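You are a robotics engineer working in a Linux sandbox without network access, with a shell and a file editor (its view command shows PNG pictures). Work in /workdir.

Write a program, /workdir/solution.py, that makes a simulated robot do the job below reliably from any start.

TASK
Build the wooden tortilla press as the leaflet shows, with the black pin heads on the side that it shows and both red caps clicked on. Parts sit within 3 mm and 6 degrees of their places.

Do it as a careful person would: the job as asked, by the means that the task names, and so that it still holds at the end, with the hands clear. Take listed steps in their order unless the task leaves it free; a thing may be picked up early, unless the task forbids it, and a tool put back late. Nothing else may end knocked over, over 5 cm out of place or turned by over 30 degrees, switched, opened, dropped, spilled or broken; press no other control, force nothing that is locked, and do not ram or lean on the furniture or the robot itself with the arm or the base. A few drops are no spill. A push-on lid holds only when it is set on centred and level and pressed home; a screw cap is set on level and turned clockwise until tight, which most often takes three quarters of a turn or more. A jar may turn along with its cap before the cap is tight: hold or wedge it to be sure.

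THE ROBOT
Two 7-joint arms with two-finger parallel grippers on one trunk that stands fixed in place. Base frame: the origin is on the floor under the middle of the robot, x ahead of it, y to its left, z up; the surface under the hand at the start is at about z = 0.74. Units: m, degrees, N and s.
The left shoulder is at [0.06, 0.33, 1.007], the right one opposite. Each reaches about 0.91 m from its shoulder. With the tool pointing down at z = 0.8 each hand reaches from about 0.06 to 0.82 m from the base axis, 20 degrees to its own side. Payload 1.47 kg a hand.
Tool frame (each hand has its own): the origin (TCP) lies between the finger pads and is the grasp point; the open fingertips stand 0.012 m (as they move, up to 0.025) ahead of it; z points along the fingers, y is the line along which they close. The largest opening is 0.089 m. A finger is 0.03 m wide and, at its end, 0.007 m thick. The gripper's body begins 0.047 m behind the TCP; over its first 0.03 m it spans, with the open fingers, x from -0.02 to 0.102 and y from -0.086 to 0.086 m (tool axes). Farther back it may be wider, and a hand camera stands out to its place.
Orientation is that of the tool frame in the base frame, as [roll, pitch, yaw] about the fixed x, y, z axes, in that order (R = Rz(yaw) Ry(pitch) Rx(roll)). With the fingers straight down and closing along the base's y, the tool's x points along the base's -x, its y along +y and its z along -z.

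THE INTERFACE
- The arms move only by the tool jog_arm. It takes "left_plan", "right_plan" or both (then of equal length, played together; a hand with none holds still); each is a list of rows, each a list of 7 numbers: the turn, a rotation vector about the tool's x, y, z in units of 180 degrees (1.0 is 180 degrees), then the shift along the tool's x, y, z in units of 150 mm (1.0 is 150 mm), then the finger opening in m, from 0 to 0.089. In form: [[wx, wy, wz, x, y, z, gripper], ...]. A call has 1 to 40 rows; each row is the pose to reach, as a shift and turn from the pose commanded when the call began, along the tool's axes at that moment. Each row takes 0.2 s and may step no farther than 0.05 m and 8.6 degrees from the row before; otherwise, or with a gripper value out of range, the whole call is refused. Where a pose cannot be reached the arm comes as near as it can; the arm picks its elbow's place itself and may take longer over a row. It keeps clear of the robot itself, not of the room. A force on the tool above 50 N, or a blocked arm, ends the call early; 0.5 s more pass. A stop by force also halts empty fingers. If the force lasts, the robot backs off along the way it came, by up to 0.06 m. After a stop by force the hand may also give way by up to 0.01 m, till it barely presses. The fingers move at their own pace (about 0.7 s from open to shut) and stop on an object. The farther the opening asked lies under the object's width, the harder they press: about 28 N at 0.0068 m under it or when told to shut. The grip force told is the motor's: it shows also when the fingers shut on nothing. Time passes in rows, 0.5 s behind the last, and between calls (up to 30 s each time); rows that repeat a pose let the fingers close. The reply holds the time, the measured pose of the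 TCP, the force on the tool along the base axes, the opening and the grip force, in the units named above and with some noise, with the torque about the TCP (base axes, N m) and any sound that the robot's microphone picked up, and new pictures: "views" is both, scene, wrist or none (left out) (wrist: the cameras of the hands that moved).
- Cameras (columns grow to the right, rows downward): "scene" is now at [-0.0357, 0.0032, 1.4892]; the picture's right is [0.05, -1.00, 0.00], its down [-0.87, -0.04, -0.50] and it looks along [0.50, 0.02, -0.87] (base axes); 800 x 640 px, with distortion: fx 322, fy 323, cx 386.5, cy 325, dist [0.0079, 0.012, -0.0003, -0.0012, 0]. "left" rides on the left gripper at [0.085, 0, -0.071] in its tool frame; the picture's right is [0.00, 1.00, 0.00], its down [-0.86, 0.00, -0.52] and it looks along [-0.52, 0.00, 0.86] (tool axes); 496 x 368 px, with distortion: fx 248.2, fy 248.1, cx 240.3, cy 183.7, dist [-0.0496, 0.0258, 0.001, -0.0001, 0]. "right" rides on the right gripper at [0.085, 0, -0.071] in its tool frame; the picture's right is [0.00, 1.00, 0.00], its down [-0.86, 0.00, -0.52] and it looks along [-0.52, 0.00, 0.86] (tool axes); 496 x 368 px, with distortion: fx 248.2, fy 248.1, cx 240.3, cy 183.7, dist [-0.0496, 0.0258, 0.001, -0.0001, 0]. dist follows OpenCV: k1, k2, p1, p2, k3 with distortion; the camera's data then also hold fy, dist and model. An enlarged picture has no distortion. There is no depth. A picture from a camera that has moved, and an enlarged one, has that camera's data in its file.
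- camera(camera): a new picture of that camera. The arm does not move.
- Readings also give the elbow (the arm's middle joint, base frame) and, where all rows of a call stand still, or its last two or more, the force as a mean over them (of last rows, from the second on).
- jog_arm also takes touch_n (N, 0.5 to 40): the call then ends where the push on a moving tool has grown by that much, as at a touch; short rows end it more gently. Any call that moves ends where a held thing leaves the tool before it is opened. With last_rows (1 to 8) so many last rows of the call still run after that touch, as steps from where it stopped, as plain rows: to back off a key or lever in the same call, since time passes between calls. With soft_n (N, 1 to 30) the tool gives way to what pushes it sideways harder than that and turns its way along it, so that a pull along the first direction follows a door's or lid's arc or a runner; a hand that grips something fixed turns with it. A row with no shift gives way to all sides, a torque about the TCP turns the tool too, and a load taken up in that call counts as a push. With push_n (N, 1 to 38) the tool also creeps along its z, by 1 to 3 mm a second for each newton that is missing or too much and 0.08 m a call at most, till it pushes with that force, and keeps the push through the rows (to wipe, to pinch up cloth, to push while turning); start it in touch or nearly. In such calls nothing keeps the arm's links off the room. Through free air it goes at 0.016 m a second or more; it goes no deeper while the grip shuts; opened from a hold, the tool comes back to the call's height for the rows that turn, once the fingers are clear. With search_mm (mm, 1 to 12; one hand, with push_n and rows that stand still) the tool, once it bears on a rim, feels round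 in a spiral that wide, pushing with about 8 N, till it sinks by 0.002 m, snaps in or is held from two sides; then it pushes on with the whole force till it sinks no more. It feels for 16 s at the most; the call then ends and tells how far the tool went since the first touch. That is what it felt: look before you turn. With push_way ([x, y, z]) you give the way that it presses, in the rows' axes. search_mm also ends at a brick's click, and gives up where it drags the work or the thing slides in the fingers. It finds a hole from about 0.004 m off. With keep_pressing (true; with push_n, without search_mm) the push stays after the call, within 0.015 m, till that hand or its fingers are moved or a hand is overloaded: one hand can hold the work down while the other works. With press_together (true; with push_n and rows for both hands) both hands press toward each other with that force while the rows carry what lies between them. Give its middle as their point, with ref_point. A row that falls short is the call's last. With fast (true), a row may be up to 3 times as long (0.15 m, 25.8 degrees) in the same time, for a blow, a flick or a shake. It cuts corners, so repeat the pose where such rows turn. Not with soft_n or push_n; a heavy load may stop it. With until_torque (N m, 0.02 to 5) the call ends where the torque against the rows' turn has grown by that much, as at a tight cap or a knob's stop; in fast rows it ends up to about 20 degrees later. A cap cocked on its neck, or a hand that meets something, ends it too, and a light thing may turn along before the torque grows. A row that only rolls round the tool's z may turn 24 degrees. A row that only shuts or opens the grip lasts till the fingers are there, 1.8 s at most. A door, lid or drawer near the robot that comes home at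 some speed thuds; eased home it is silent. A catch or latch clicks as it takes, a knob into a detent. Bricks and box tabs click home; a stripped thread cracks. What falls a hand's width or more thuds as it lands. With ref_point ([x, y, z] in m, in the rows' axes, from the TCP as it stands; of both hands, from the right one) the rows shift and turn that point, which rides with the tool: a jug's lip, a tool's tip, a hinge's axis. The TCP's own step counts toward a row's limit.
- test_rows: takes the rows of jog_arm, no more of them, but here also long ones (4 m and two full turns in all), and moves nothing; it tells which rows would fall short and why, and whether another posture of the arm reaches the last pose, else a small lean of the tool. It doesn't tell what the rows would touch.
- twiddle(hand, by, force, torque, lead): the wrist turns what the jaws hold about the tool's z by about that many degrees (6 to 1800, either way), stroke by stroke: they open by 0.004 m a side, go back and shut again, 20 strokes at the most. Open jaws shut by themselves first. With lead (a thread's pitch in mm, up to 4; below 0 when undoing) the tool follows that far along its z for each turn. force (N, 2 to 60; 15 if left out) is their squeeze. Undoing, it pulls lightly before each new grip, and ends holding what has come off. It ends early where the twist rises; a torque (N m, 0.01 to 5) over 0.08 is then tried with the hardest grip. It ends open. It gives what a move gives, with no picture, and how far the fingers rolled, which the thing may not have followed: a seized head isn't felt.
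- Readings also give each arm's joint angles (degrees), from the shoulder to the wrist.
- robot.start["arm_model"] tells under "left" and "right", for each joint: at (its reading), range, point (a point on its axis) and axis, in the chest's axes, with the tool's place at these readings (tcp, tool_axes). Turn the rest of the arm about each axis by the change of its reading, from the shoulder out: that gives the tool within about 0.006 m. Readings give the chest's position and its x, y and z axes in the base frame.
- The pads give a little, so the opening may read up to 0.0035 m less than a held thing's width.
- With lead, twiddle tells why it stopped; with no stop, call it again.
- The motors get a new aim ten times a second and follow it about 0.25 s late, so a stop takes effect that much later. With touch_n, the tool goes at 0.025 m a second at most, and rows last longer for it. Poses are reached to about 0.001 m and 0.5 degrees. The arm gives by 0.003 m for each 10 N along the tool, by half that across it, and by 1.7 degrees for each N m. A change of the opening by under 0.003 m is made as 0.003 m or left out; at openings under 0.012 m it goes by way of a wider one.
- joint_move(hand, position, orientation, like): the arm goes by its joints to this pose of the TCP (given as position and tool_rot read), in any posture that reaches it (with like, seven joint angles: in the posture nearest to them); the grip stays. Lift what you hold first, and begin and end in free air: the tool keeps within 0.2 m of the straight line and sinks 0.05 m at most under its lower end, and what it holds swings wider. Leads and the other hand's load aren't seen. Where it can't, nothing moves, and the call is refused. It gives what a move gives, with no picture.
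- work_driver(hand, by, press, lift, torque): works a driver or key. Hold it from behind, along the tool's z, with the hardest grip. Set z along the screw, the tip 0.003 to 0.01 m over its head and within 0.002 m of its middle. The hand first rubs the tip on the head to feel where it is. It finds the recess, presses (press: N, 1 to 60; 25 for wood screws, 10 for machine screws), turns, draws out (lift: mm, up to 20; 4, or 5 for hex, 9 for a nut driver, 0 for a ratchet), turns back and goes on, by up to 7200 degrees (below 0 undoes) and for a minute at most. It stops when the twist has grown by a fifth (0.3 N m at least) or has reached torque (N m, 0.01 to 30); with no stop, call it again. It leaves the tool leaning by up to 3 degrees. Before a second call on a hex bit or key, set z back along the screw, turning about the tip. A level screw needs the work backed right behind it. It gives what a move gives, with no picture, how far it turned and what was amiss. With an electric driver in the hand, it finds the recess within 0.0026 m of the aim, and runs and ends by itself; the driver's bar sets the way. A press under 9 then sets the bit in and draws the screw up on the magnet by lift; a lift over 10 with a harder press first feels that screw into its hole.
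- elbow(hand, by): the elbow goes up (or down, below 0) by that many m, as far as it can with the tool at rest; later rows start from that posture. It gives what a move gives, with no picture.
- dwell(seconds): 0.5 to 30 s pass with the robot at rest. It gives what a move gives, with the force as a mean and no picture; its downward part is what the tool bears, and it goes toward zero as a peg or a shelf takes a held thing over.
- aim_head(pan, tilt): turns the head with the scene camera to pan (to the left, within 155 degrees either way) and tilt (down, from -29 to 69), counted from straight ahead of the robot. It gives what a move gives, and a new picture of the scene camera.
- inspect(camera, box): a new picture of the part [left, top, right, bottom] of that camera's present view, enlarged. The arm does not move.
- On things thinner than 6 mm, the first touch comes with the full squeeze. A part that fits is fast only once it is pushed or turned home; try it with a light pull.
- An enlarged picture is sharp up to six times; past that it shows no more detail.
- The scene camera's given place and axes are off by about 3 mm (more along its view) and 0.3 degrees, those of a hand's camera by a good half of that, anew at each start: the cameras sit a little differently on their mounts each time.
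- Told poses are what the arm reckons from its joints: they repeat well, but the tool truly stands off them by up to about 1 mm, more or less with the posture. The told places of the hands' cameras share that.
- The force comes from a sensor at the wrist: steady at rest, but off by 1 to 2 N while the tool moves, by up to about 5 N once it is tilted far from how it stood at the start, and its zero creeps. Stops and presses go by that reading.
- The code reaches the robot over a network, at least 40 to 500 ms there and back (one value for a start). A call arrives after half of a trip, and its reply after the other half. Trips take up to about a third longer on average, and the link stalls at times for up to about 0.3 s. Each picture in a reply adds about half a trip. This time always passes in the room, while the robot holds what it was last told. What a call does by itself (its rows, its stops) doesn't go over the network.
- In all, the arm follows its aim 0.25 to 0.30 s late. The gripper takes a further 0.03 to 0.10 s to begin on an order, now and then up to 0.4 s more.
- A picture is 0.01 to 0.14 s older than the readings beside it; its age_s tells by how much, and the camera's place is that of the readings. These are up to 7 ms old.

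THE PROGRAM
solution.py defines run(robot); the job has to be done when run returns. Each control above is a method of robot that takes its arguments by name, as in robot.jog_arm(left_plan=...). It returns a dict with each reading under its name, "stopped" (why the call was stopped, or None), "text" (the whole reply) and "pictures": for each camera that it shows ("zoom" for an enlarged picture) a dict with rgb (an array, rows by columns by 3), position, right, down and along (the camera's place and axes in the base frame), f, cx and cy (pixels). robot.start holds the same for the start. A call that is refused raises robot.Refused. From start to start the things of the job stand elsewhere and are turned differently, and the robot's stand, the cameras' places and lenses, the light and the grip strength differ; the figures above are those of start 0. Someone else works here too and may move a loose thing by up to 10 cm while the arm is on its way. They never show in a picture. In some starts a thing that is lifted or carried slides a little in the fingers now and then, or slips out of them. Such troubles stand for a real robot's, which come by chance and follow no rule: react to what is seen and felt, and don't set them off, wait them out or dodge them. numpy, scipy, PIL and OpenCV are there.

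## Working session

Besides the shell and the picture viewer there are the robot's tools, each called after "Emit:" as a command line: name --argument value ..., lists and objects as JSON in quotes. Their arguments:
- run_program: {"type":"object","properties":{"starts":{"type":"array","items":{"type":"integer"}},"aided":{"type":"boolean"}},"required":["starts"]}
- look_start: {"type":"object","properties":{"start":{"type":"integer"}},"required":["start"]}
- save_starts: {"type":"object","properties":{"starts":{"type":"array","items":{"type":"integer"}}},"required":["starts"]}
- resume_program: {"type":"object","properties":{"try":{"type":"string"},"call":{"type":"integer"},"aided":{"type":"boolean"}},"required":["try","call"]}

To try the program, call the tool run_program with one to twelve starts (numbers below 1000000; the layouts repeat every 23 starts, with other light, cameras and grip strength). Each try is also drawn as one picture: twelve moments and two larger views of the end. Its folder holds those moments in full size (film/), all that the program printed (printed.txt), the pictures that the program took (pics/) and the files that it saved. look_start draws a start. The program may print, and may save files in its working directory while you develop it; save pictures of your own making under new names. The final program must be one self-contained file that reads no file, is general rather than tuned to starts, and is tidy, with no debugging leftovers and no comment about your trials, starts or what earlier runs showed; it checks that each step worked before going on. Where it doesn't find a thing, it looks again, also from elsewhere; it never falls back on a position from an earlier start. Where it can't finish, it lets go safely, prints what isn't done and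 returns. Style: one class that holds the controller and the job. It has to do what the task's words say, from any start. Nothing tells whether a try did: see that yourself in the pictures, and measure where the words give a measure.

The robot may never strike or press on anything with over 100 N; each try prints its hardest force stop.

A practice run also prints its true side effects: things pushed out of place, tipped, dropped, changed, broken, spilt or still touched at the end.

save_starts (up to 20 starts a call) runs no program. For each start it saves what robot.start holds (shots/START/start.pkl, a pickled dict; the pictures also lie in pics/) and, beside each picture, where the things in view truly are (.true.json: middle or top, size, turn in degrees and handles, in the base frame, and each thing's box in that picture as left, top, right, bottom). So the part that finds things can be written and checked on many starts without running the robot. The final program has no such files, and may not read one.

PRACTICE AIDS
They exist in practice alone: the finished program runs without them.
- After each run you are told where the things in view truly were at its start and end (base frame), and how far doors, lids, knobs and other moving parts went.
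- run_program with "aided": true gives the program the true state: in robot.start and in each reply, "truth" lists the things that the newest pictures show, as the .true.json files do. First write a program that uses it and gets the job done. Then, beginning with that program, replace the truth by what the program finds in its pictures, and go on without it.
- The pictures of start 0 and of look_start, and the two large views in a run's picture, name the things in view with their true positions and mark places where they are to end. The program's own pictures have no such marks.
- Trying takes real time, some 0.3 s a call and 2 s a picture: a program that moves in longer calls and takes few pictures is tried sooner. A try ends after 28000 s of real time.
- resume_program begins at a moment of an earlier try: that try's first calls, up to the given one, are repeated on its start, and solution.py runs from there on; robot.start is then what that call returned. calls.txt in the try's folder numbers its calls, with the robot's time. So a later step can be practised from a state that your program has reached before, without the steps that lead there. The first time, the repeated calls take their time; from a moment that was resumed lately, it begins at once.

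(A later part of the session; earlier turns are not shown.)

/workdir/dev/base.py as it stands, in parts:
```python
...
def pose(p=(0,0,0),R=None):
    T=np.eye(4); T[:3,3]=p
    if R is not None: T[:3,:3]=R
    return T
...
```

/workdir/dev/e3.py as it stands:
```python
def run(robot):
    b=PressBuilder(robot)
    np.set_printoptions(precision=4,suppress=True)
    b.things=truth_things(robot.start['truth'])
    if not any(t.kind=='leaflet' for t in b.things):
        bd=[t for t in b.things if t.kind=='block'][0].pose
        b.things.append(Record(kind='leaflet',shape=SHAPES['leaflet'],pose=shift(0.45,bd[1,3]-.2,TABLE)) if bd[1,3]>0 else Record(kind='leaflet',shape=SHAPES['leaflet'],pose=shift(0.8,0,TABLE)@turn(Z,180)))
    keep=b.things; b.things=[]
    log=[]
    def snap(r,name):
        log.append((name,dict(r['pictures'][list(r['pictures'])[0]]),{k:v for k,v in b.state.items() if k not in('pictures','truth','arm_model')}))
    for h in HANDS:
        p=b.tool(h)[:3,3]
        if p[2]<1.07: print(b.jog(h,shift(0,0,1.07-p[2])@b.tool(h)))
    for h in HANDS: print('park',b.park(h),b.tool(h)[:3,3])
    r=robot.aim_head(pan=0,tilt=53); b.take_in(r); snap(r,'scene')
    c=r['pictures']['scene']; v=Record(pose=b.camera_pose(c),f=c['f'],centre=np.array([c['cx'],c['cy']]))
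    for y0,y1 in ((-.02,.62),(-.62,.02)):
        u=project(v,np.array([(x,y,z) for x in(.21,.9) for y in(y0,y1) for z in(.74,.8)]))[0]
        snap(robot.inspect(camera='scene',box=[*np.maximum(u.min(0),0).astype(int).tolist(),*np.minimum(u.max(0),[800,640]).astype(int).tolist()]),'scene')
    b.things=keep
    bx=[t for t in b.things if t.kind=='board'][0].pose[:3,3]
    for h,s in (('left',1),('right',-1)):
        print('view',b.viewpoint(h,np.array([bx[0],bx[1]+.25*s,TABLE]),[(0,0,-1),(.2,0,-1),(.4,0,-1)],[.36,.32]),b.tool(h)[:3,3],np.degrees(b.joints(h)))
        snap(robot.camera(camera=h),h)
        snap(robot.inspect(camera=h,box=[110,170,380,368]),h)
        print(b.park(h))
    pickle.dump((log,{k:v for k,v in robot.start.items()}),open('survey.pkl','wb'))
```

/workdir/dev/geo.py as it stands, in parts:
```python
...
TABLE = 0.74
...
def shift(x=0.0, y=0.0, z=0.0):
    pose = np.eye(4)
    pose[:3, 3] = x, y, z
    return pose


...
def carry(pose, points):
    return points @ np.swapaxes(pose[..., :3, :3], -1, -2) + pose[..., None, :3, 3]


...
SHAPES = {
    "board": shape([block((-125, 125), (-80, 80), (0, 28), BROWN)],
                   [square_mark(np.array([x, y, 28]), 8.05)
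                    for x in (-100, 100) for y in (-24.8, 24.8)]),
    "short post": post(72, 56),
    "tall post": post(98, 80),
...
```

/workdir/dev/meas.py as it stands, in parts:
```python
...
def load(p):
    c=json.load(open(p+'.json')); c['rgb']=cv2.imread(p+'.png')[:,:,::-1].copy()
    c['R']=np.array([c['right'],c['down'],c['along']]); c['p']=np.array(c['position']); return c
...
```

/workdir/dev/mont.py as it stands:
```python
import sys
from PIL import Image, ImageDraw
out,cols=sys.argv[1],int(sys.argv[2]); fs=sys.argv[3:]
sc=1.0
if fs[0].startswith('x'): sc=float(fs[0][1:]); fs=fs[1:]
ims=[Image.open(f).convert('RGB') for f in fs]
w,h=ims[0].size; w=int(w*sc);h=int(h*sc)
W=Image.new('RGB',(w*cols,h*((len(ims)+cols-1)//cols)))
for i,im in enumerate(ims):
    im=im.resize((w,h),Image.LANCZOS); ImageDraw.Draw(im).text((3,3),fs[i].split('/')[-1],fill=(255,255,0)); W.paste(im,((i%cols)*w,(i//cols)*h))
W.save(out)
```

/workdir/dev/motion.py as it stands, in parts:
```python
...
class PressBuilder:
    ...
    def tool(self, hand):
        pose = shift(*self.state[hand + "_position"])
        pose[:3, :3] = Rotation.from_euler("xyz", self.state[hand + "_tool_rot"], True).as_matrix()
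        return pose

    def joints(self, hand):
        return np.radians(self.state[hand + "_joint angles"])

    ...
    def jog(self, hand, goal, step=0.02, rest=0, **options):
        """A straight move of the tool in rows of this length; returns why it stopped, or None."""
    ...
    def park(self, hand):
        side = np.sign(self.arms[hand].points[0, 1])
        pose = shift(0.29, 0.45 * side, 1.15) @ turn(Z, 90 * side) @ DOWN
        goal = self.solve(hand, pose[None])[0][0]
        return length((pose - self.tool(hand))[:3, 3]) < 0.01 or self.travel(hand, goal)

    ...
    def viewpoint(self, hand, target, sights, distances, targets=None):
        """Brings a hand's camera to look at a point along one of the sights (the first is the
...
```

View /workdir/start0/pics/000_scene.png

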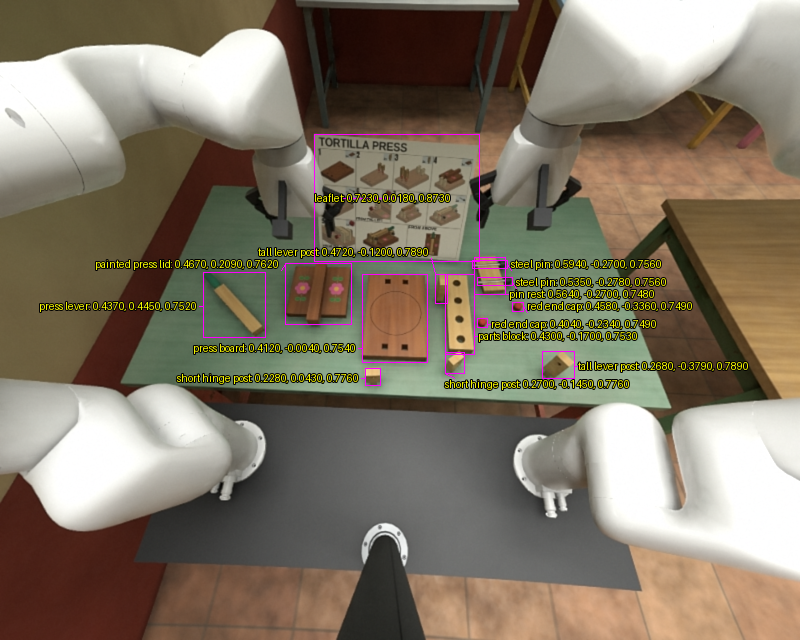

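Emit:
run_program --starts '[0,1,5]' --aided true

```text
start 0: the program ran to its end; ended at 20 s after 14 calls; force stops 0; side effects: none; picture: runs/006_start0/film.png
truly, at the start (base frame, m): press board middle [0.412, -0.004, 0.754], turned -90.0 degrees; short hinge post middle [0.27, -0.145, 0.776], turned 39.0 degrees; short hinge post middle [0.228, 0.043, 0.776], turned -175.0 degrees; tall lever post middle [0.268, -0.379, 0.789], turned -52.0 degrees; tall lever post middle [0.472, -0.12, 0.789], turned -87.0 degrees; painted press lid middle [0.467, 0.209, 0.762], turned 91.0 degrees; press lever middle [0.437, 0.445, 0.752], turned -43.0 degrees; steel pin middle [0.535, -0.278, 0.756], turned -173.0 degrees; steel pin middle [0.594, -0.27, 0.756], turned -173.0 degrees; red end cap middle [0.404, -0.234, 0.749], turned -39.0 degrees; red end cap middle [0.458, -0.336, 0.749], turned 72.0 degrees; parts block middle [0.43, -0.17, 0.753], turned -90.0 degrees; pin rest middle [0.564, -0.27, 0.748], turned -83.0 degrees; leaflet middle [0.723, 0.018, 0.873], turned -94.0 degrees
truly, at the end (base frame, m): press board middle [0.412, -0.004, 0.754], turned -90.0 degrees; short hinge post middle [0.27, -0.145, 0.776], turned 39.0 degrees; short hinge post middle [0.228, 0.043, 0.776], turned -175.0 degrees; tall lever post middle [0.268, -0.379, 0.789], turned -52.0 degrees; tall lever post middle [0.472, -0.12, 0.789], turned -87.0 degrees; painted press lid middle [0.467, 0.209, 0.762], turned 91.0 degrees; press lever middle [0.437, 0.445, 0.752], turned -43.0 degrees; steel pin middle [0.535, -0.278, 0.756], turned -173.0 degrees; steel pin middle [0.594, -0.27, 0.756], turned -173.0 degrees; red end cap middle [0.404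, -0.234, 0.749], turned -39.0 degrees; red end cap middle [0.458, -0.336, 0.749], turned 72.0 degrees
None
park True [0.2894 0.4503 1.1498]
park True [ 0.2899 -0.4501  1.1495]
view True [0.4137 0.2809 0.9957] [ -12.7  -19.8    1.8  135.2   31.9   74.8 -113.8]
True
view True [ 0.4114 -0.29    0.995 ] [ -13.3  -21.1    1.   136.5   31.9   74.  -113. ]
True

start 1: the program ran to its end; ended at 20 s after 15 calls; force stops 0; side effects: none; picture: runs/006_start1/film.png
truly, at the start (base frame, m): press board middle [0.683, 0.051, 0.754], turned 90.0 degrees; short hinge post middle [0.83, 0.381, 0.776], turned 152.0 degrees; short hinge post middle [0.736, 0.162, 0.776], turned 97.0 degrees; tall lever post middle [0.461, 0.222, 0.789], turned -144.0 degrees; tall lever post middle [0.436, 0.335, 0.789], turned -133.0 degrees; painted press lid middle [0.621, -0.169, 0.762], turned 89.0 degrees; press lever middle [0.621, -0.355, 0.752], turned -121.0 degrees; steel pin middle [0.678, 0.338, 0.756], turned -1.0 degrees; steel pin middle [0.618, 0.338, 0.756], turned -1.0 degrees; red end cap middle [0.831, 0.218, 0.749], turned -54.0 degrees; red end cap middle [0.505, 0.365, 0.749], turned 175.0 degrees; leaflet middle [0.38, -0.032, 0.873], turned 95.0 degrees; pin rest middle [0.648, 0.333, 0.748], turned 89.0 degrees; parts block middle [0.67, 0.22, 0.753], turned 90.0 degrees
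truly, at the end (base frame, m): press board middle [0.683, 0.051, 0.754], turned 90.0 degrees; short hinge post middle [0.83, 0.381, 0.776], turned 152.0 degrees; short hinge post middle [0.736, 0.162, 0.776], turned 97.0 degrees; tall lever post middle [0.461, 0.222, 0.789], turned -144.0 degrees; tall lever post middle [0.436, 0.335, 0.789], turned -133.0 degrees; painted press lid middle [0.621, -0.169, 0.762], turned 89.0 degrees; press lever middle [0.621, -0.355, 0.752], turned -121.0 degrees; steel pin middle [0.678, 0.338, 0.756], turned -1.0 degrees; steel pin middle [0.618, 0.338, 0.756], turned -1.0 degrees; red end cap middle [0.831, 0.218, 0.749], turned -54.0 degrees; red end cap middle [0.505, 0.365, 0.749], turned 175.0 degrees
None
None
park True [0.2902 0.4503 1.1498]
park True [ 0.2897 -0.4506  1.1499]
view True [0.6847 0.3368 0.995 ] [ -13.1   36.     2.    66.1   29.3   85.8 -106.7]
True
view True [ 0.682  -0.2346  0.9953] [ -2.   30.6  -0.3  75.3  32.2  77.  -99.4]
True

start 5: the program crashed; ended at 0 s after 0 calls; force stops 0; side effects: none; picture: runs/006_start5/film.png
truly, at the start (base frame, m): press board middle [0.698, 0.026, 0.754], turned 82.0 degrees; short hinge post middle [0.593, 0.309, 0.776], turned 92.0 degrees; short hinge post middle [0.594, 0.476, 0.776], turned 6.0 degrees; tall lever post middle [0.709, 0.154, 0.789], turned 62.0 degrees; tall lever post middle [0.839, 0.207, 0.789], turned 179.0 degrees; painted press lid middle [0.677, -0.169, 0.762], turned 92.0 degrees; press lever middle [0.764, -0.431, 0.752], turned 161.0 degrees; steel pin middle [0.709, 0.376, 0.756], turned 1.0 degrees; steel pin middle [0.649, 0.375, 0.756], turned 1.0 degrees; red end cap middle [0.738, 0.455, 0.749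], turned -118.0 degrees; red end cap middle [0.527, 0.057, 0.749], turned 101.0 degrees
truly, at the end (base frame, m): press board middle [0.698, 0.026, 0.754], turned 82.0 degrees; short hinge post middle [0.593, 0.309, 0.776], turned 92.0 degrees; short hinge post middle [0.594, 0.476, 0.776], turned 6.0 degrees; tall lever post middle [0.709, 0.154, 0.789], turned 62.0 degrees; tall lever post middle [0.839, 0.207, 0.789], turned 179.0 degrees; painted press lid middle [0.677, -0.169, 0.762], turned 92.0 degrees; press lever middle [0.764, -0.431, 0.752], turned 161.0 degrees; steel pin middle [0.709, 0.376, 0.756], turned 1.0 degrees; steel pin middle [0.649, 0.375, 0.756], turned 1.0 degrees; red end cap middle [0.738, 0.455, 0.749], turned -118.0 degrees; red end cap middle [0.527, 0.057, 0.749], turned 101.0 degrees
Traceback (most recent call last):
  File "solution.py", line 636, in run
    bd=[t for t in b.things if t.kind=='block'][0].pose
       ~~~~~~~~~~~~~~~~~~~~~~~~~~~~~~~~~~~~~~~~^^^
IndexError: list index out of range
```

```bash
cd /workdir; ls runs/006_start1 runs/006_start1/pics; python dev/mont.py pics/m.png 3 x0.8 runs/006_start1/pics/00[1-9]*.png runs/006_start1/pics/01*.png 2>&1 | tail -3; cat runs/006_start1/calls.txt | cut -c1-150
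```

```text
runs/006_start1:
calls.txt
film
film.png
pics
printed.txt
solution.py
survey.pkl

runs/006_start1/pics:
000_left.json
000_left.png
000_right.json
000_right.png
000_scene.json
000_scene.png
006_scene.json
006_scene.png
007_zoom.json
007_zoom.png
008_zoom.json
008_zoom.png
010_left.json
010_left.png
011_zoom.json
011_zoom.png
015_right.json
015_right.png
016_zoom.json
016_zoom.png
1 1.3 s jog_arm
2 2.4 s jog_arm
3 5.0 s joint_move
4 7.0 s joint_move
5 8.2 s aim_head
6 8.5 s inspect
7 8.8 s inspect
8 11.5 s joint_move
9 11.7 s camera
10 12.0 s inspect
11 14.5 s joint_move
12 16.9 s joint_move
13 17.1 s camera
14 17.4 s inspect
15 19.9 s joint_move
```

View /workdir/pics/m.png

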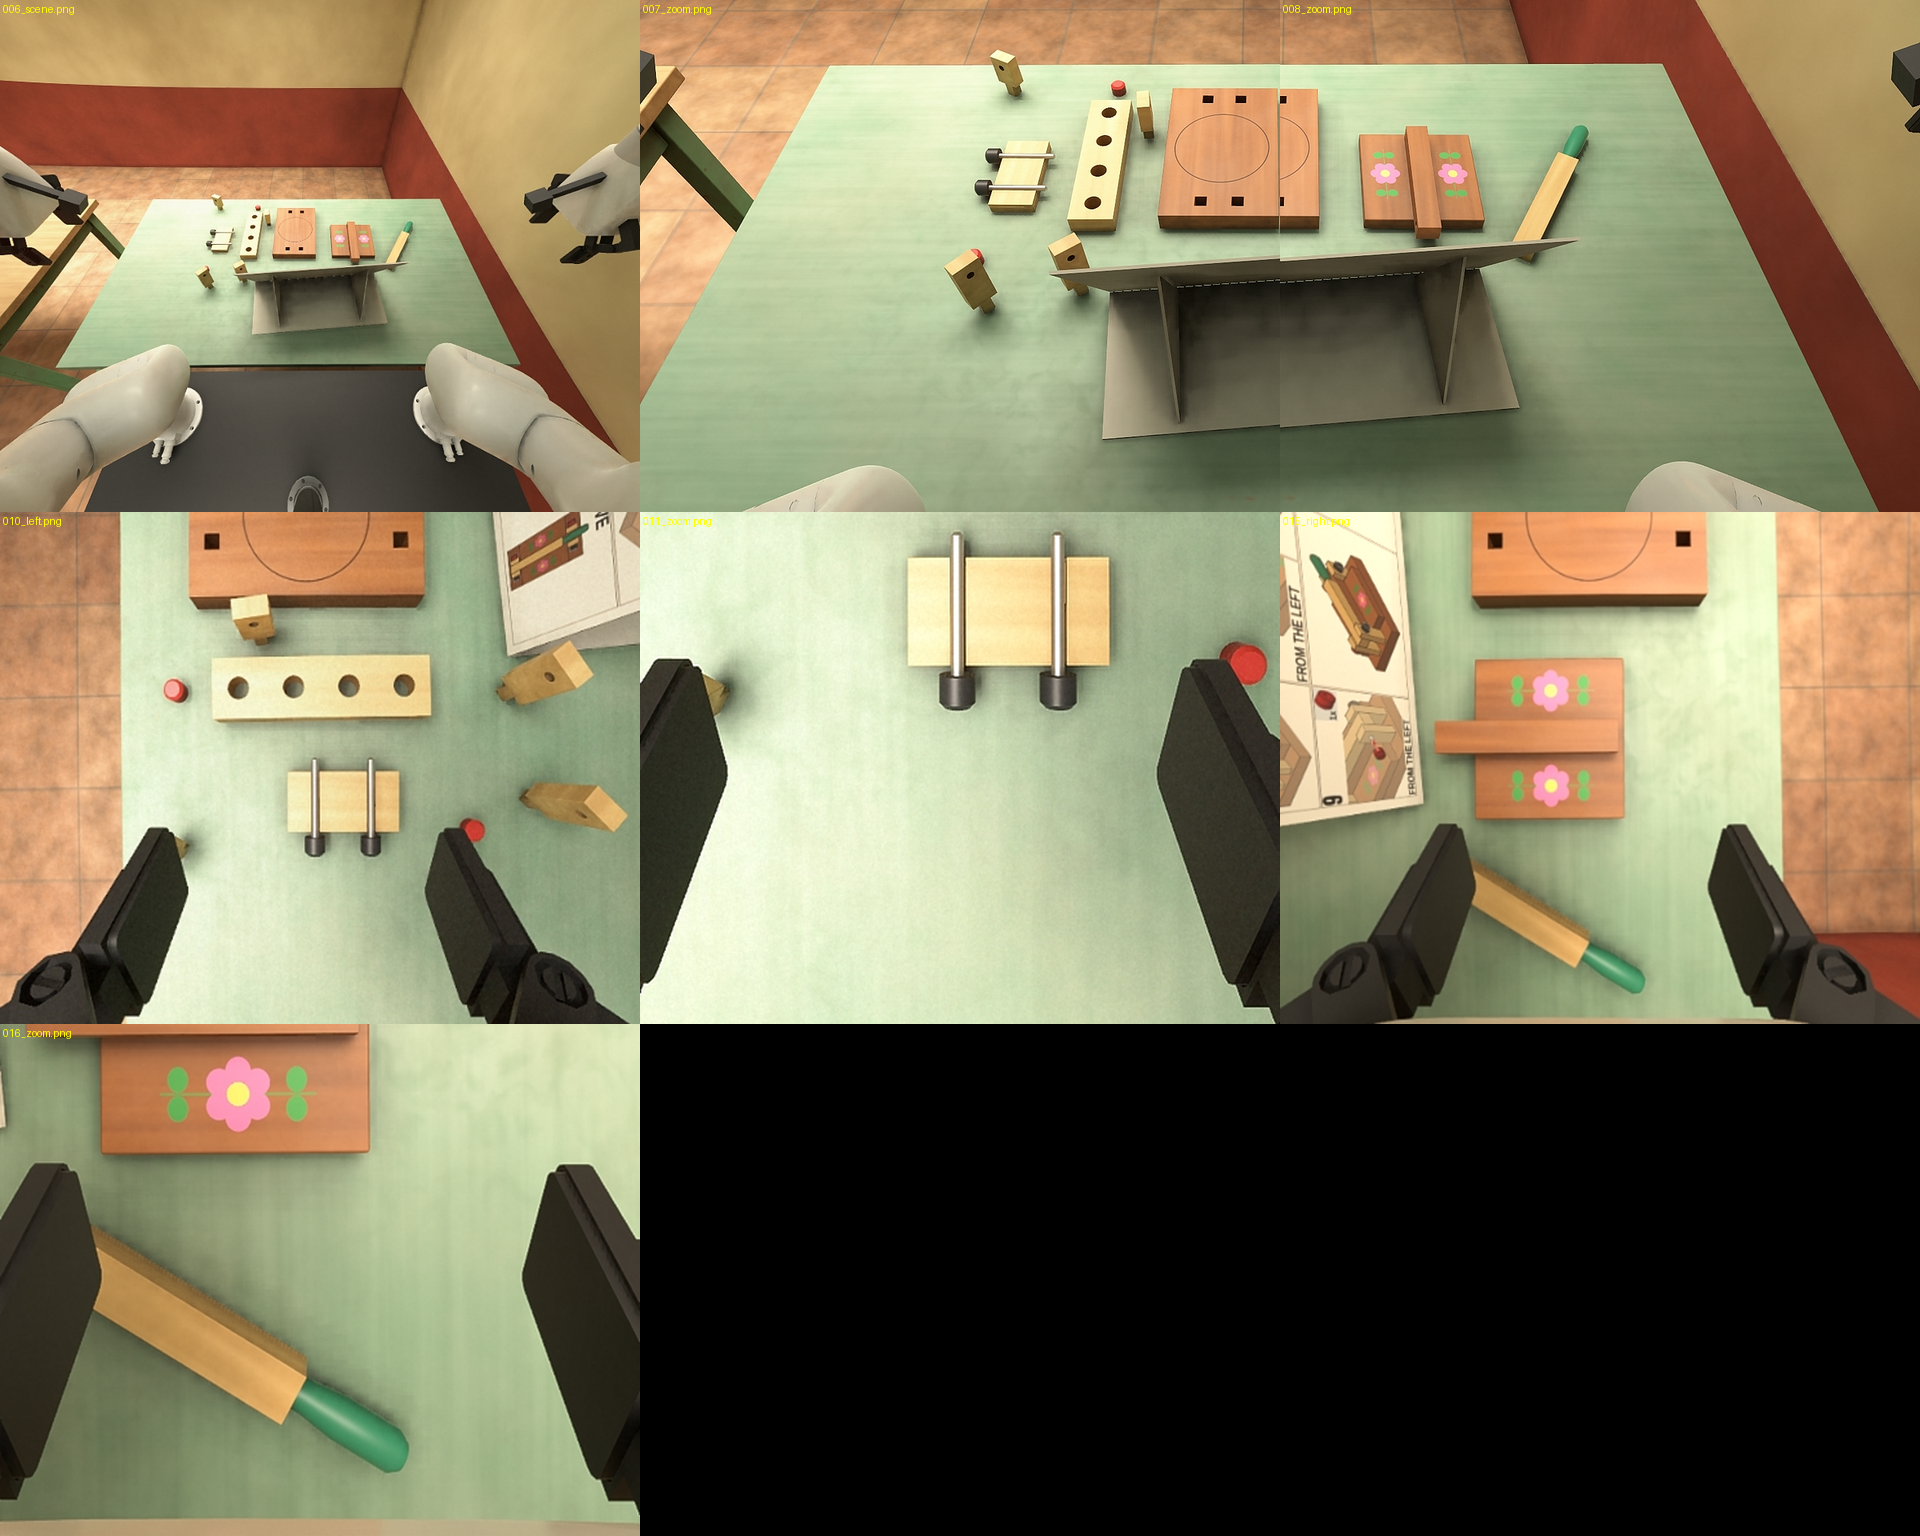

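```bash
cd /workdir; python - <<'E'
import re
s=open('dev/e3.py').read()
s=s.replace("""        bd=[t for t in b.things if t.kind=='block'][0].pose
        b.things.append(Record(kind='leaflet',shape=SHAPES['leaflet'],pose=shift(0.45,bd[1,3]-.2,TABLE)) if bd[1,3]>0 else""","""        bd=[t for t in b.things if t.kind=='board'][0].pose
        b.things.append(Record(kind='leaflet',shape=SHAPES['leaflet'],pose=shift(0.47,bd[1,3],TABLE)) if np.mean([t.pose[1,3] for t in b.things if t.kind in('pin','cap')])>bd[1,3] and bd[0,3]>.62 else""")
s=s.replace("print(b.jog(h,shift(0,0,1.07-p[2])@b.tool(h)))","b.jog(h,shift(0,0,1.07-p[2])@b.tool(h))")
s=s.replace("print('park',b.park(h),b.tool(h)[:3,3])","assert b.park(h)")
s=s.replace("print('view',b.viewpoint(h,np.array([bx[0],bx[1]+.25*s,TABLE]),[(0,0,-1),(.2,0,-1),(.4,0,-1)],[.36,.32]),b.tool(h)[:3,3],np.degrees(b.joints(h)))","b.viewpoint(h,np.array([bx[0],bx[1]+.25*s,TABLE]),[(0,0,-1),(.2,0,-1),(.4,0,-1)],[.36,.32]) or print('no view',h)")
s=s.replace("        print(b.park(h))\n","""        lf=[t for t in b.things if t.kind=='leaflet'][0].pose
        if h=='right' and lf[0,0]>0:
            b.viewpoint(h,carry(lf,np.array([[-.06,0,.1]]))[0],[(-.6,0,-1),(-.3,0,-1)],[.33,.28]) or print('no leaflet view')
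            robot.inspect(camera=h,box=[70,20,426,284])
        assert b.park(h)
""")
open('dev/e3.py','w').write(s)
E
dev/mk geo.py motion.py util.py e3.py
```

```text
(no output)
```

Emit:
run_program --starts '[5,6,10,11,19,21,2,12,20,4]' --aided true

```text
start 5: the program ran to its end; ended at 24 s after 15 calls; force stops 0; side effects: none; picture: runs/007_start5/film.png
truly, at the start (base frame, m): press board middle [0.698, 0.026, 0.754], turned 82.0 degrees; short hinge post middle [0.593, 0.309, 0.776], turned 92.0 degrees; short hinge post middle [0.594, 0.476, 0.776], turned 6.0 degrees; tall lever post middle [0.709, 0.154, 0.789], turned 62.0 degrees; tall lever post middle [0.839, 0.207, 0.789], turned 179.0 degrees; painted press lid middle [0.677, -0.169, 0.762], turned 92.0 degrees; press lever middle [0.764, -0.431, 0.752], turned 161.0 degrees; steel pin middle [0.709, 0.376, 0.756], turned 1.0 degrees; steel pin middle [0.649, 0.375, 0.756], turned 1.0 degrees; red end cap middle [0.738, 0.455, 0.749], turned -118.0 degrees; red end cap middle [0.527, 0.057, 0.749], turned 101.0 degrees
truly, at the end (base frame, m): press board middle [0.698, 0.026, 0.754], turned 82.0 degrees; short hinge post middle [0.593, 0.309, 0.776], turned 92.0 degrees; short hinge post middle [0.594, 0.476, 0.776], turned 6.0 degrees; tall lever post middle [0.709, 0.154, 0.789], turned 62.0 degrees; tall lever post middle [0.839, 0.207, 0.789], turned 179.0 degrees; painted press lid middle [0.677, -0.169, 0.762], turned 92.0 degrees; press lever middle [0.764, -0.431, 0.752], turned 161.0 degrees; steel pin middle [0.709, 0.376, 0.756], turned 1.0 degrees; steel pin middle [0.649, 0.375, 0.756], turned 1.0 degrees; red end cap middle [0.738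, 0.455, 0.749], turned -118.0 degrees; red end cap middle [0.527, 0.057, 0.749], turned 101.0 degrees
no leaflet view

start 6: the program ran to its end; ended at 25 s after 14 calls; force stops 0; side effects: none; picture: runs/007_start6/film.png
truly, at the start (base frame, m): press board middle [0.613, 0.043, 0.754], turned -94.0 degrees; short hinge post middle [0.739, -0.194, 0.776], turned 54.0 degrees; short hinge post middle [0.499, -0.071, 0.757], turned 72.0 degrees; tall lever post middle [0.62, 0.16, 0.789], turned -81.0 degrees; tall lever post middle [0.693, -0.286, 0.789], turned 173.0 degrees; painted press lid middle [0.578, 0.27, 0.762], turned -90.0 degrees; press lever middle [0.558, 0.464, 0.752], turned 122.0 degrees; steel pin middle [0.531, -0.251, 0.756], turned 179.0 degrees; steel pin middle [0.591, -0.252, 0.756], turned 179.0 degrees; red end cap middle [0.468, -0.199, 0.749], turned 96.0 degrees; red end cap middle [0.4, -0.018, 0.749], turned 24.0 degrees; pin rest middle [0.562, -0.247, 0.748], turned -91.0 degrees; parts block middle [0.58, -0.12, 0.753], turned -90.0 degrees
truly, at the end (base frame, m): press board middle [0.613, 0.043, 0.754], turned -94.0 degrees; short hinge post middle [0.739, -0.194, 0.776], turned 54.0 degrees; short hinge post middle [0.499, -0.071, 0.757], turned 72.0 degrees; tall lever post middle [0.62, 0.16, 0.789], turned -81.0 degrees; tall lever post middle [0.693, -0.286, 0.789], turned 173.0 degrees; painted press lid middle [0.578, 0.27, 0.762], turned -90.0 degrees; press lever middle [0.558, 0.464, 0.752], turned 122.0 degrees; steel pin middle [0.531, -0.251, 0.756], turned 179.0 degrees; steel pin middle [0.591, -0.252, 0.756], turned 179.0 degrees; red end cap middle [0.468, -0.199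, 0.749], turned 96.0 degrees; red end cap middle [0.4, -0.018, 0.749], turned 24.0 degrees

start 10: the program ran to its end; ended at 24 s after 14 calls; force stops 0; side effects: none; picture: runs/007_start10/film.png
truly, at the start (base frame, m): press board middle [0.568, -0.063, 0.754], turned -90.0 degrees; short hinge post middle [0.735, -0.161, 0.776], turned 135.0 degrees; short hinge post middle [0.545, -0.281, 0.776], turned 147.0 degrees; tall lever post middle [0.735, -0.099, 0.789], turned 145.0 degrees; tall lever post middle [0.491, -0.141, 0.777], turned 90.0 degrees; painted press lid middle [0.611, 0.158, 0.762], turned 111.0 degrees; press lever middle [0.619, 0.411, 0.752], turned -74.0 degrees; steel pin middle [0.616, -0.403, 0.756], turned -157.0 degrees; steel pin middle [0.672, -0.379, 0.756], turned -157.0 degrees; red end cap middle [0.506, -0.383, 0.749], turned -65.0 degrees; red end cap middle [0.41, -0.139, 0.749], turned -135.0 degrees; pin rest middle [0.643, -0.387, 0.748], turned -67.0 degrees; parts block middle [0.58, -0.221, 0.753], turned -90.0 degrees
truly, at the end (base frame, m): press board middle [0.568, -0.063, 0.754], turned -90.0 degrees; short hinge post middle [0.735, -0.161, 0.776], turned 135.0 degrees; short hinge post middle [0.545, -0.281, 0.776], turned 147.0 degrees; tall lever post middle [0.735, -0.099, 0.789], turned 145.0 degrees; tall lever post middle [0.491, -0.141, 0.777], turned 90.0 degrees; painted press lid middle [0.611, 0.158, 0.762], turned 111.0 degrees; press lever middle [0.619, 0.411, 0.752], turned -74.0 degrees; steel pin middle [0.616, -0.403, 0.756], turned -157.0 degrees; steel pin middle [0.672, -0.379, 0.756], turned -157.0 degrees; red end cap middle [0.506, -0.383,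 0.749], turned -65.0 degrees; red end cap middle [0.41, -0.139, 0.749], turned -135.0 degrees

start 11: the program ran to its end; ended at 15 s after 14 calls; force stops 0; side effects: none; picture: runs/007_start11/film.png
truly, at the start (base frame, m): press board middle [0.39, -0.033, 0.754], turned -88.0 degrees; short hinge post middle [0.57, -0.221, 0.749], turned 132.0 degrees; short hinge post middle [0.598, 0.055, 0.776], turned -122.0 degrees; tall lever post middle [0.415, -0.437, 0.789], turned 166.0 degrees; tall lever post middle [0.59, -0.128, 0.789], turned 157.0 degrees; painted press lid middle [0.534, 0.223, 0.762], turned -119.0 degrees; press lever middle [0.332, 0.31, 0.752], turned -13.0 degrees; steel pin middle [0.54, -0.303, 0.756], turned 4.0 degrees; steel pin middle [0.6, -0.298, 0.756], turned -177.0 degrees; red end cap middle [0.341, -0.389, 0.749], turned -113.0 degrees; red end cap middle [0.34, -0.237, 0.749], turned -167.0 degrees; parts block middle [0.427, -0.165, 0.753], turned -91.0 degrees; pin rest middle [0.569, -0.295, 0.748], turned -86.0 degrees; leaflet middle [0.783, 0.036, 0.873], turned -92.0 degrees
truly, at the end (base frame, m): press board middle [0.39, -0.033, 0.754], turned -88.0 degrees; short hinge post middle [0.57, -0.221, 0.749], turned 132.0 degrees; short hinge post middle [0.598, 0.055, 0.776], turned -122.0 degrees; tall lever post middle [0.415, -0.437, 0.789], turned 166.0 degrees; tall lever post middle [0.59, -0.128, 0.789], turned 157.0 degrees; painted press lid middle [0.534, 0.223, 0.762], turned -119.0 degrees; press lever middle [0.332, 0.31, 0.752], turned -13.0 degrees; steel pin middle [0.54, -0.303, 0.756], turned 4.0 degrees; steel pin middle [0.6, -0.298, 0.756], turned -177.0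 degrees; red end cap middle [0.341, -0.389, 0.749], turned -113.0 degrees; red end cap middle [0.34, -0.237, 0.749], turned -167.0 degrees

start 19: the program ran to its end; ended at 25 s after 16 calls; force stops 0; side effects: none; picture: runs/007_start19/film.png
truly, at the start (base frame, m): press board middle [0.717, 0.111, 0.754], turned -79.0 degrees; short hinge post middle [0.858, 0.416, 0.776], turned -66.0 degrees; short hinge post middle [0.758, 0.328, 0.776], turned -24.0 degrees; tall lever post middle [0.714, 0.396, 0.789], turned -172.0 degrees; tall lever post middle [0.672, 0.428, 0.789], turned -21.0 degrees; painted press lid middle [0.644, -0.104, 0.762], turned 97.0 degrees; press lever middle [0.667, -0.387, 0.752], turned -40.0 degrees; steel pin middle [0.613, 0.392, 0.756], turned 0.0 degrees; steel pin middle [0.553, 0.392, 0.756], turned 0.0 degrees; red end cap middle [0.849, 0.326, 0.749], turned 67.0 degrees; red end cap middle [0.748, 0.527, 0.749], turned 162.0 degrees; leaflet middle [0.395, 0.099, 0.873], turned 85.0 degrees; pin rest middle [0.582, 0.388, 0.748], turned 90.0 degrees; parts block middle [0.67, 0.27, 0.753], turned 90.0 degrees
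truly, at the end (base frame, m): press board middle [0.717, 0.111, 0.754], turned -79.0 degrees; short hinge post middle [0.858, 0.416, 0.776], turned -66.0 degrees; short hinge post middle [0.758, 0.328, 0.776], turned -24.0 degrees; tall lever post middle [0.714, 0.396, 0.789], turned -172.0 degrees; tall lever post middle [0.672, 0.428, 0.789], turned -21.0 degrees; painted press lid middle [0.644, -0.104, 0.762], turned 97.0 degrees; press lever middle [0.667, -0.387, 0.752], turned -40.0 degrees; steel pin middle [0.613, 0.392, 0.756], turned 0.0 degrees; steel pin middle [0.553, 0.392, 0.756], turned 0.0 degrees; red end cap middle [0.849, 0.326, 0.749], turned 67.0 degrees; red end cap middle [0.748, 0.527, 0.749], turned 162.0 degrees
no leaflet view

start 21: the program ran to its end; ended at 17 s after 14 calls; force stops 0; side effects: none; picture: runs/007_start21/film.png
truly, at the start (base frame, m): press board middle [0.501, 0.079, 0.754], turned -78.0 degrees; short hinge post middle [0.333, -0.091, 0.757], turned -89.0 degrees; short hinge post middle [0.458, -0.133, 0.776], turned -95.0 degrees; tall lever post middle [0.498, -0.332, 0.789], turned 141.0 degrees; tall lever post middle [0.471, -0.19, 0.789], turned -11.0 degrees; painted press lid middle [0.502, 0.309, 0.762], turned 84.0 degrees; press lever middle [0.451, 0.539, 0.752], turned -32.0 degrees; steel pin middle [0.549, -0.166, 0.756], turned 152.0 degrees; steel pin middle [0.601, -0.195, 0.756], turned 152.0 degrees; red end cap middle [0.673, 0.006, 0.749], turned -157.0 degrees; red end cap middle [0.681, -0.124, 0.749], turned -111.0 degrees; parts block middle [0.53, -0.07, 0.753], turned -90.0 degrees; pin rest middle [0.578, -0.177, 0.748], turned -118.0 degrees
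truly, at the end (base frame, m): press board middle [0.501, 0.079, 0.754], turned -78.0 degrees; short hinge post middle [0.333, -0.091, 0.757], turned -89.0 degrees; short hinge post middle [0.458, -0.133, 0.776], turned -95.0 degrees; tall lever post middle [0.498, -0.332, 0.789], turned 141.0 degrees; tall lever post middle [0.471, -0.19, 0.789], turned -11.0 degrees; painted press lid middle [0.502, 0.309, 0.762], turned 84.0 degrees; press lever middle [0.451, 0.539, 0.752], turned -32.0 degrees; steel pin middle [0.549, -0.166, 0.756], turned 152.0 degrees; steel pin middle [0.601, -0.195, 0.756], turned 152.0 degrees; red end cap middle [0.673, 0.006, 0.749], turned -157.0 degrees; red end cap middle [0.681, -0.124, 0.749], turned -111.0 degrees

start 2: the program ran to its end; ended at 22 s after 15 calls; force stops 0; side effects: none; picture: runs/007_start2/film.png
truly, at the start (base frame, m): press board middle [0.651, -0.026, 0.754], turned 97.0 degrees; short hinge post middle [0.828, -0.104, 0.776], turned -75.0 degrees; short hinge post middle [0.804, 0.283, 0.776], turned -70.0 degrees; tall lever post middle [0.633, 0.355, 0.789], turned -164.0 degrees; tall lever post middle [0.736, 0.195, 0.789], turned -16.0 degrees; painted press lid middle [0.686, -0.292, 0.762], turned -139.0 degrees; press lever middle [0.582, -0.525, 0.752], turned -77.0 degrees; steel pin middle [0.616, 0.249, 0.756], turned -9.0 degrees; steel pin middle [0.557, 0.258, 0.756], turned -9.0 degrees; red end cap middle [0.745, 0.278, 0.749], turned 11.0 degrees; red end cap middle [0.571, 0.361, 0.749], turned -173.0 degrees; leaflet middle [0.372, -0.096, 0.873], turned 95.0 degrees
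truly, at the end (base frame, m): press board middle [0.651, -0.026, 0.754], turned 97.0 degrees; short hinge post middle [0.828, -0.104, 0.776], turned -75.0 degrees; short hinge post middle [0.804, 0.283, 0.776], turned -70.0 degrees; tall lever post middle [0.633, 0.355, 0.789], turned -164.0 degrees; tall lever post middle [0.736, 0.195, 0.789], turned -16.0 degrees; painted press lid middle [0.686, -0.292, 0.762], turned -139.0 degrees; press lever middle [0.582, -0.525, 0.752], turned -77.0 degrees; steel pin middle [0.616, 0.249, 0.756], turned -9.0 degrees; steel pin middle [0.557, 0.258, 0.756], turned -9.0 degrees; red end cap middle [0.745, 0.278, 0.749], turned 11.0 degrees; red end cap middle [0.571, 0.361, 0.749], turned -173.0 degrees
no leaflet view

start 12: the program crashed; ended at 6 s after 3 calls; force stops 0; side effects: none; picture: runs/007_start12/film.png
truly, at the start (base frame, m): press board middle [0.664, -0.007, 0.754], turned -72.0 degrees; short hinge post middle [0.502, -0.237, 0.776], turned -19.0 degrees; short hinge post middle [0.449, -0.205, 0.776], turned -64.0 degrees; tall lever post middle [0.728, -0.262, 0.789], turned -175.0 degrees; tall lever post middle [0.755, -0.318, 0.789], turned 45.0 degrees; painted press lid middle [0.698, 0.239, 0.762], turned -75.0 degrees; press lever middle [0.579, 0.461, 0.752], turned -85.0 degrees; steel pin middle [0.608, -0.278, 0.756], turned 177.0 degrees; steel pin middle [0.668, -0.282, 0.756], turned 177.0 degrees; red end cap middle [0.469, 0.053, 0.749], turned 43.0 degrees; red end cap middle [0.539, -0.314, 0.749], turned 83.0 degrees; pin rest middle [0.639, -0.275, 0.748], turned -94.0 degrees; parts block middle [0.63, -0.17, 0.753], turned -90.0 degrees
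truly, at the end (base frame, m): press board middle [0.664, -0.007, 0.754], turned -72.0 degrees; short hinge post middle [0.502, -0.237, 0.776], turned -19.0 degrees; short hinge post middle [0.449, -0.205, 0.776], turned -64.0 degrees; tall lever post middle [0.728, -0.262, 0.789], turned -175.0 degrees; tall lever post middle [0.755, -0.318, 0.789], turned 45.0 degrees; painted press lid middle [0.698, 0.239, 0.762], turned -75.0 degrees; press lever middle [0.579, 0.461, 0.752], turned -85.0 degrees; steel pin middle [0.608, -0.278, 0.756], turned 177.0 degrees; steel pin middle [0.668, -0.282, 0.756], turned 177.0 degrees; red end cap middle [0.469, 0.053, 0.749], turned 43.0 degrees; red end cap middle [0.539, -0.314, 0.749], turned 83.0 degrees; pin rest middle [0.639, -0.275, 0.748], turned -94.0 degrees; parts block middle [0.63, -0.17, 0.753], turned -90.0 degrees
Traceback (most recent call last):
  File "solution.py", line 645, in run
    for h in HANDS: assert b.park(h)
                           ~~~~~~^^^
AssertionError

start 20: the program ran to its end; ended at 23 s after 15 calls; force stops 0; side effects: none; picture: runs/007_start20/film.png
truly, at the start (base frame, m): press board middle [0.56, -0.045, 0.754], turned -88.0 degrees; short hinge post middle [0.466, -0.164, 0.776], turned -33.0 degrees; short hinge post middle [0.736, -0.119, 0.776], turned 137.0 degrees; tall lever post middle [0.724, -0.345, 0.789], turned 32.0 degrees; tall lever post middle [0.4, -0.159, 0.789], turned 155.0 degrees; painted press lid middle [0.665, 0.148, 0.762], turned -99.0 degrees; press lever middle [0.457, 0.345, 0.752], turned 4.0 degrees; steel pin middle [0.516, -0.363, 0.756], turned -143.0 degrees; steel pin middle [0.564, -0.327, 0.756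], turned -143.0 degrees; red end cap middle [0.588, -0.448, 0.749], turned -122.0 degrees; red end cap middle [0.785, -0.084, 0.749], turned -60.0 degrees; pin rest middle [0.538, -0.341, 0.748], turned -54.0 degrees; parts block middle [0.58, -0.22, 0.753], turned -90.0 degrees
truly, at the end (base frame, m): press board middle [0.56, -0.045, 0.754], turned -88.0 degrees; short hinge post middle [0.466, -0.164, 0.776], turned -33.0 degrees; short hinge post middle [0.736, -0.119, 0.776], turned 137.0 degrees; tall lever post middle [0.724, -0.345, 0.789], turned 32.0 degrees; tall lever post middle [0.4, -0.159, 0.789], turned 155.0 degrees; painted press lid middle [0.665, 0.148, 0.762], turned -99.0 degrees; press lever middle [0.457, 0.345, 0.752], turned 4.0 degrees; steel pin middle [0.516, -0.363, 0.756], turned -143.0 degrees; steel pin middle [0.564, -0.327, 0.756], turned -143.0 degrees; red end cap middle [0.588, -0.448, 0.749], turned -122.0 degrees; red end cap middle [0.785, -0.084, 0.749], turned -60.0 degrees

start 4: the program ran to its end; ended at 22 s after 16 calls; force stops 0; side effects: none; picture: runs/007_start4/film.png
truly, at the start (base frame, m): press board middle [0.713, -0.046, 0.754], turned 89.0 degrees; short hinge post middle [0.518, 0.027, 0.776], turned -52.0 degrees; short hinge post middle [0.615, 0.344, 0.776], turned 100.0 degrees; tall lever post middle [0.843, 0.311, 0.789], turned -53.0 degrees; tall lever post middle [0.456, 0.122, 0.789], turned -55.0 degrees; painted press lid middle [0.777, -0.299, 0.762], turned -62.0 degrees; press lever middle [0.69, -0.5, 0.752], turned 85.0 degrees; steel pin middle [0.716, 0.273, 0.756], turned 16.0 degrees; steel pin middle [0.658, 0.257, 0.756], turned 16.0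 degrees; red end cap middle [0.834, 0.191, 0.749], turned 28.0 degrees; red end cap middle [0.476, 0.345, 0.749], turned 36.0 degrees; leaflet middle [0.305, -0.168, 0.873], turned 88.0 degrees; pin rest middle [0.688, 0.261, 0.748], turned 105.0 degrees; parts block middle [0.67, 0.12, 0.753], turned 90.0 degrees
truly, at the end (base frame, m): press board middle [0.713, -0.046, 0.754], turned 89.0 degrees; short hinge post middle [0.518, 0.027, 0.776], turned -52.0 degrees; short hinge post middle [0.615, 0.344, 0.776], turned 100.0 degrees; tall lever post middle [0.843, 0.311, 0.789], turned -53.0 degrees; tall lever post middle [0.456, 0.122, 0.789], turned -55.0 degrees; painted press lid middle [0.777, -0.299, 0.762], turned -62.0 degrees; press lever middle [0.69, -0.5, 0.752], turned 85.0 degrees; steel pin middle [0.716, 0.273, 0.756], turned 16.0 degrees; steel pin middle [0.658, 0.257, 0.756], turned 16.0 degrees; red end cap middle [0.834, 0.191, 0.749], turned 28.0 degrees; red end cap middle [0.476, 0.345, 0.749], turned 36.0 degrees; leaflet middle [0.305, -0.168, 0.873], turned 88.0 degrees
no leaflet view
```

```bash
cd /workdir; fs=""; for s in 5 19 2 4; do fs="$fs $(ls runs/007_start$s/pics/*zoom.png | tail -1)"; done; fs="$fs $(ls runs/007_start11/pics/*right.png | tail -1) runs/007_start12/pics/000_scene.png"; python dev/mont.py pics/m.png 3 $fs; cat runs/007_start12/calls.txt; python - <<'E'
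import pickle
s=pickle.load(open('/workdir/shots/12/start.pkl','rb'))
print({k:v for k,v in s.items() if 'joint' in k or 'position' in k or 'rot' in k})
E
```

```text
1 1.2 s jog_arm
2 3.0 s jog_arm
3 5.6 s joint_move
{'left_position': [0.4363, 0.1547, 1.0328], 'left_tool_rot': [180.0, 0.0, 180.0], 'left_joint angles': [39.9, -12.6, -13.5, 119.1, -3.1, 73.3, -152.3], 'right_position': [0.5228, -0.375, 1.0026], 'right_tool_rot': [-179.9, -0.1, -179.8], 'right_joint angles': [-94.7, -19.9, 80.2, 112.5, 20.5, 72.2, 158.2], 'chest position': [-0.0, -0.0002, 1.0069]}
```

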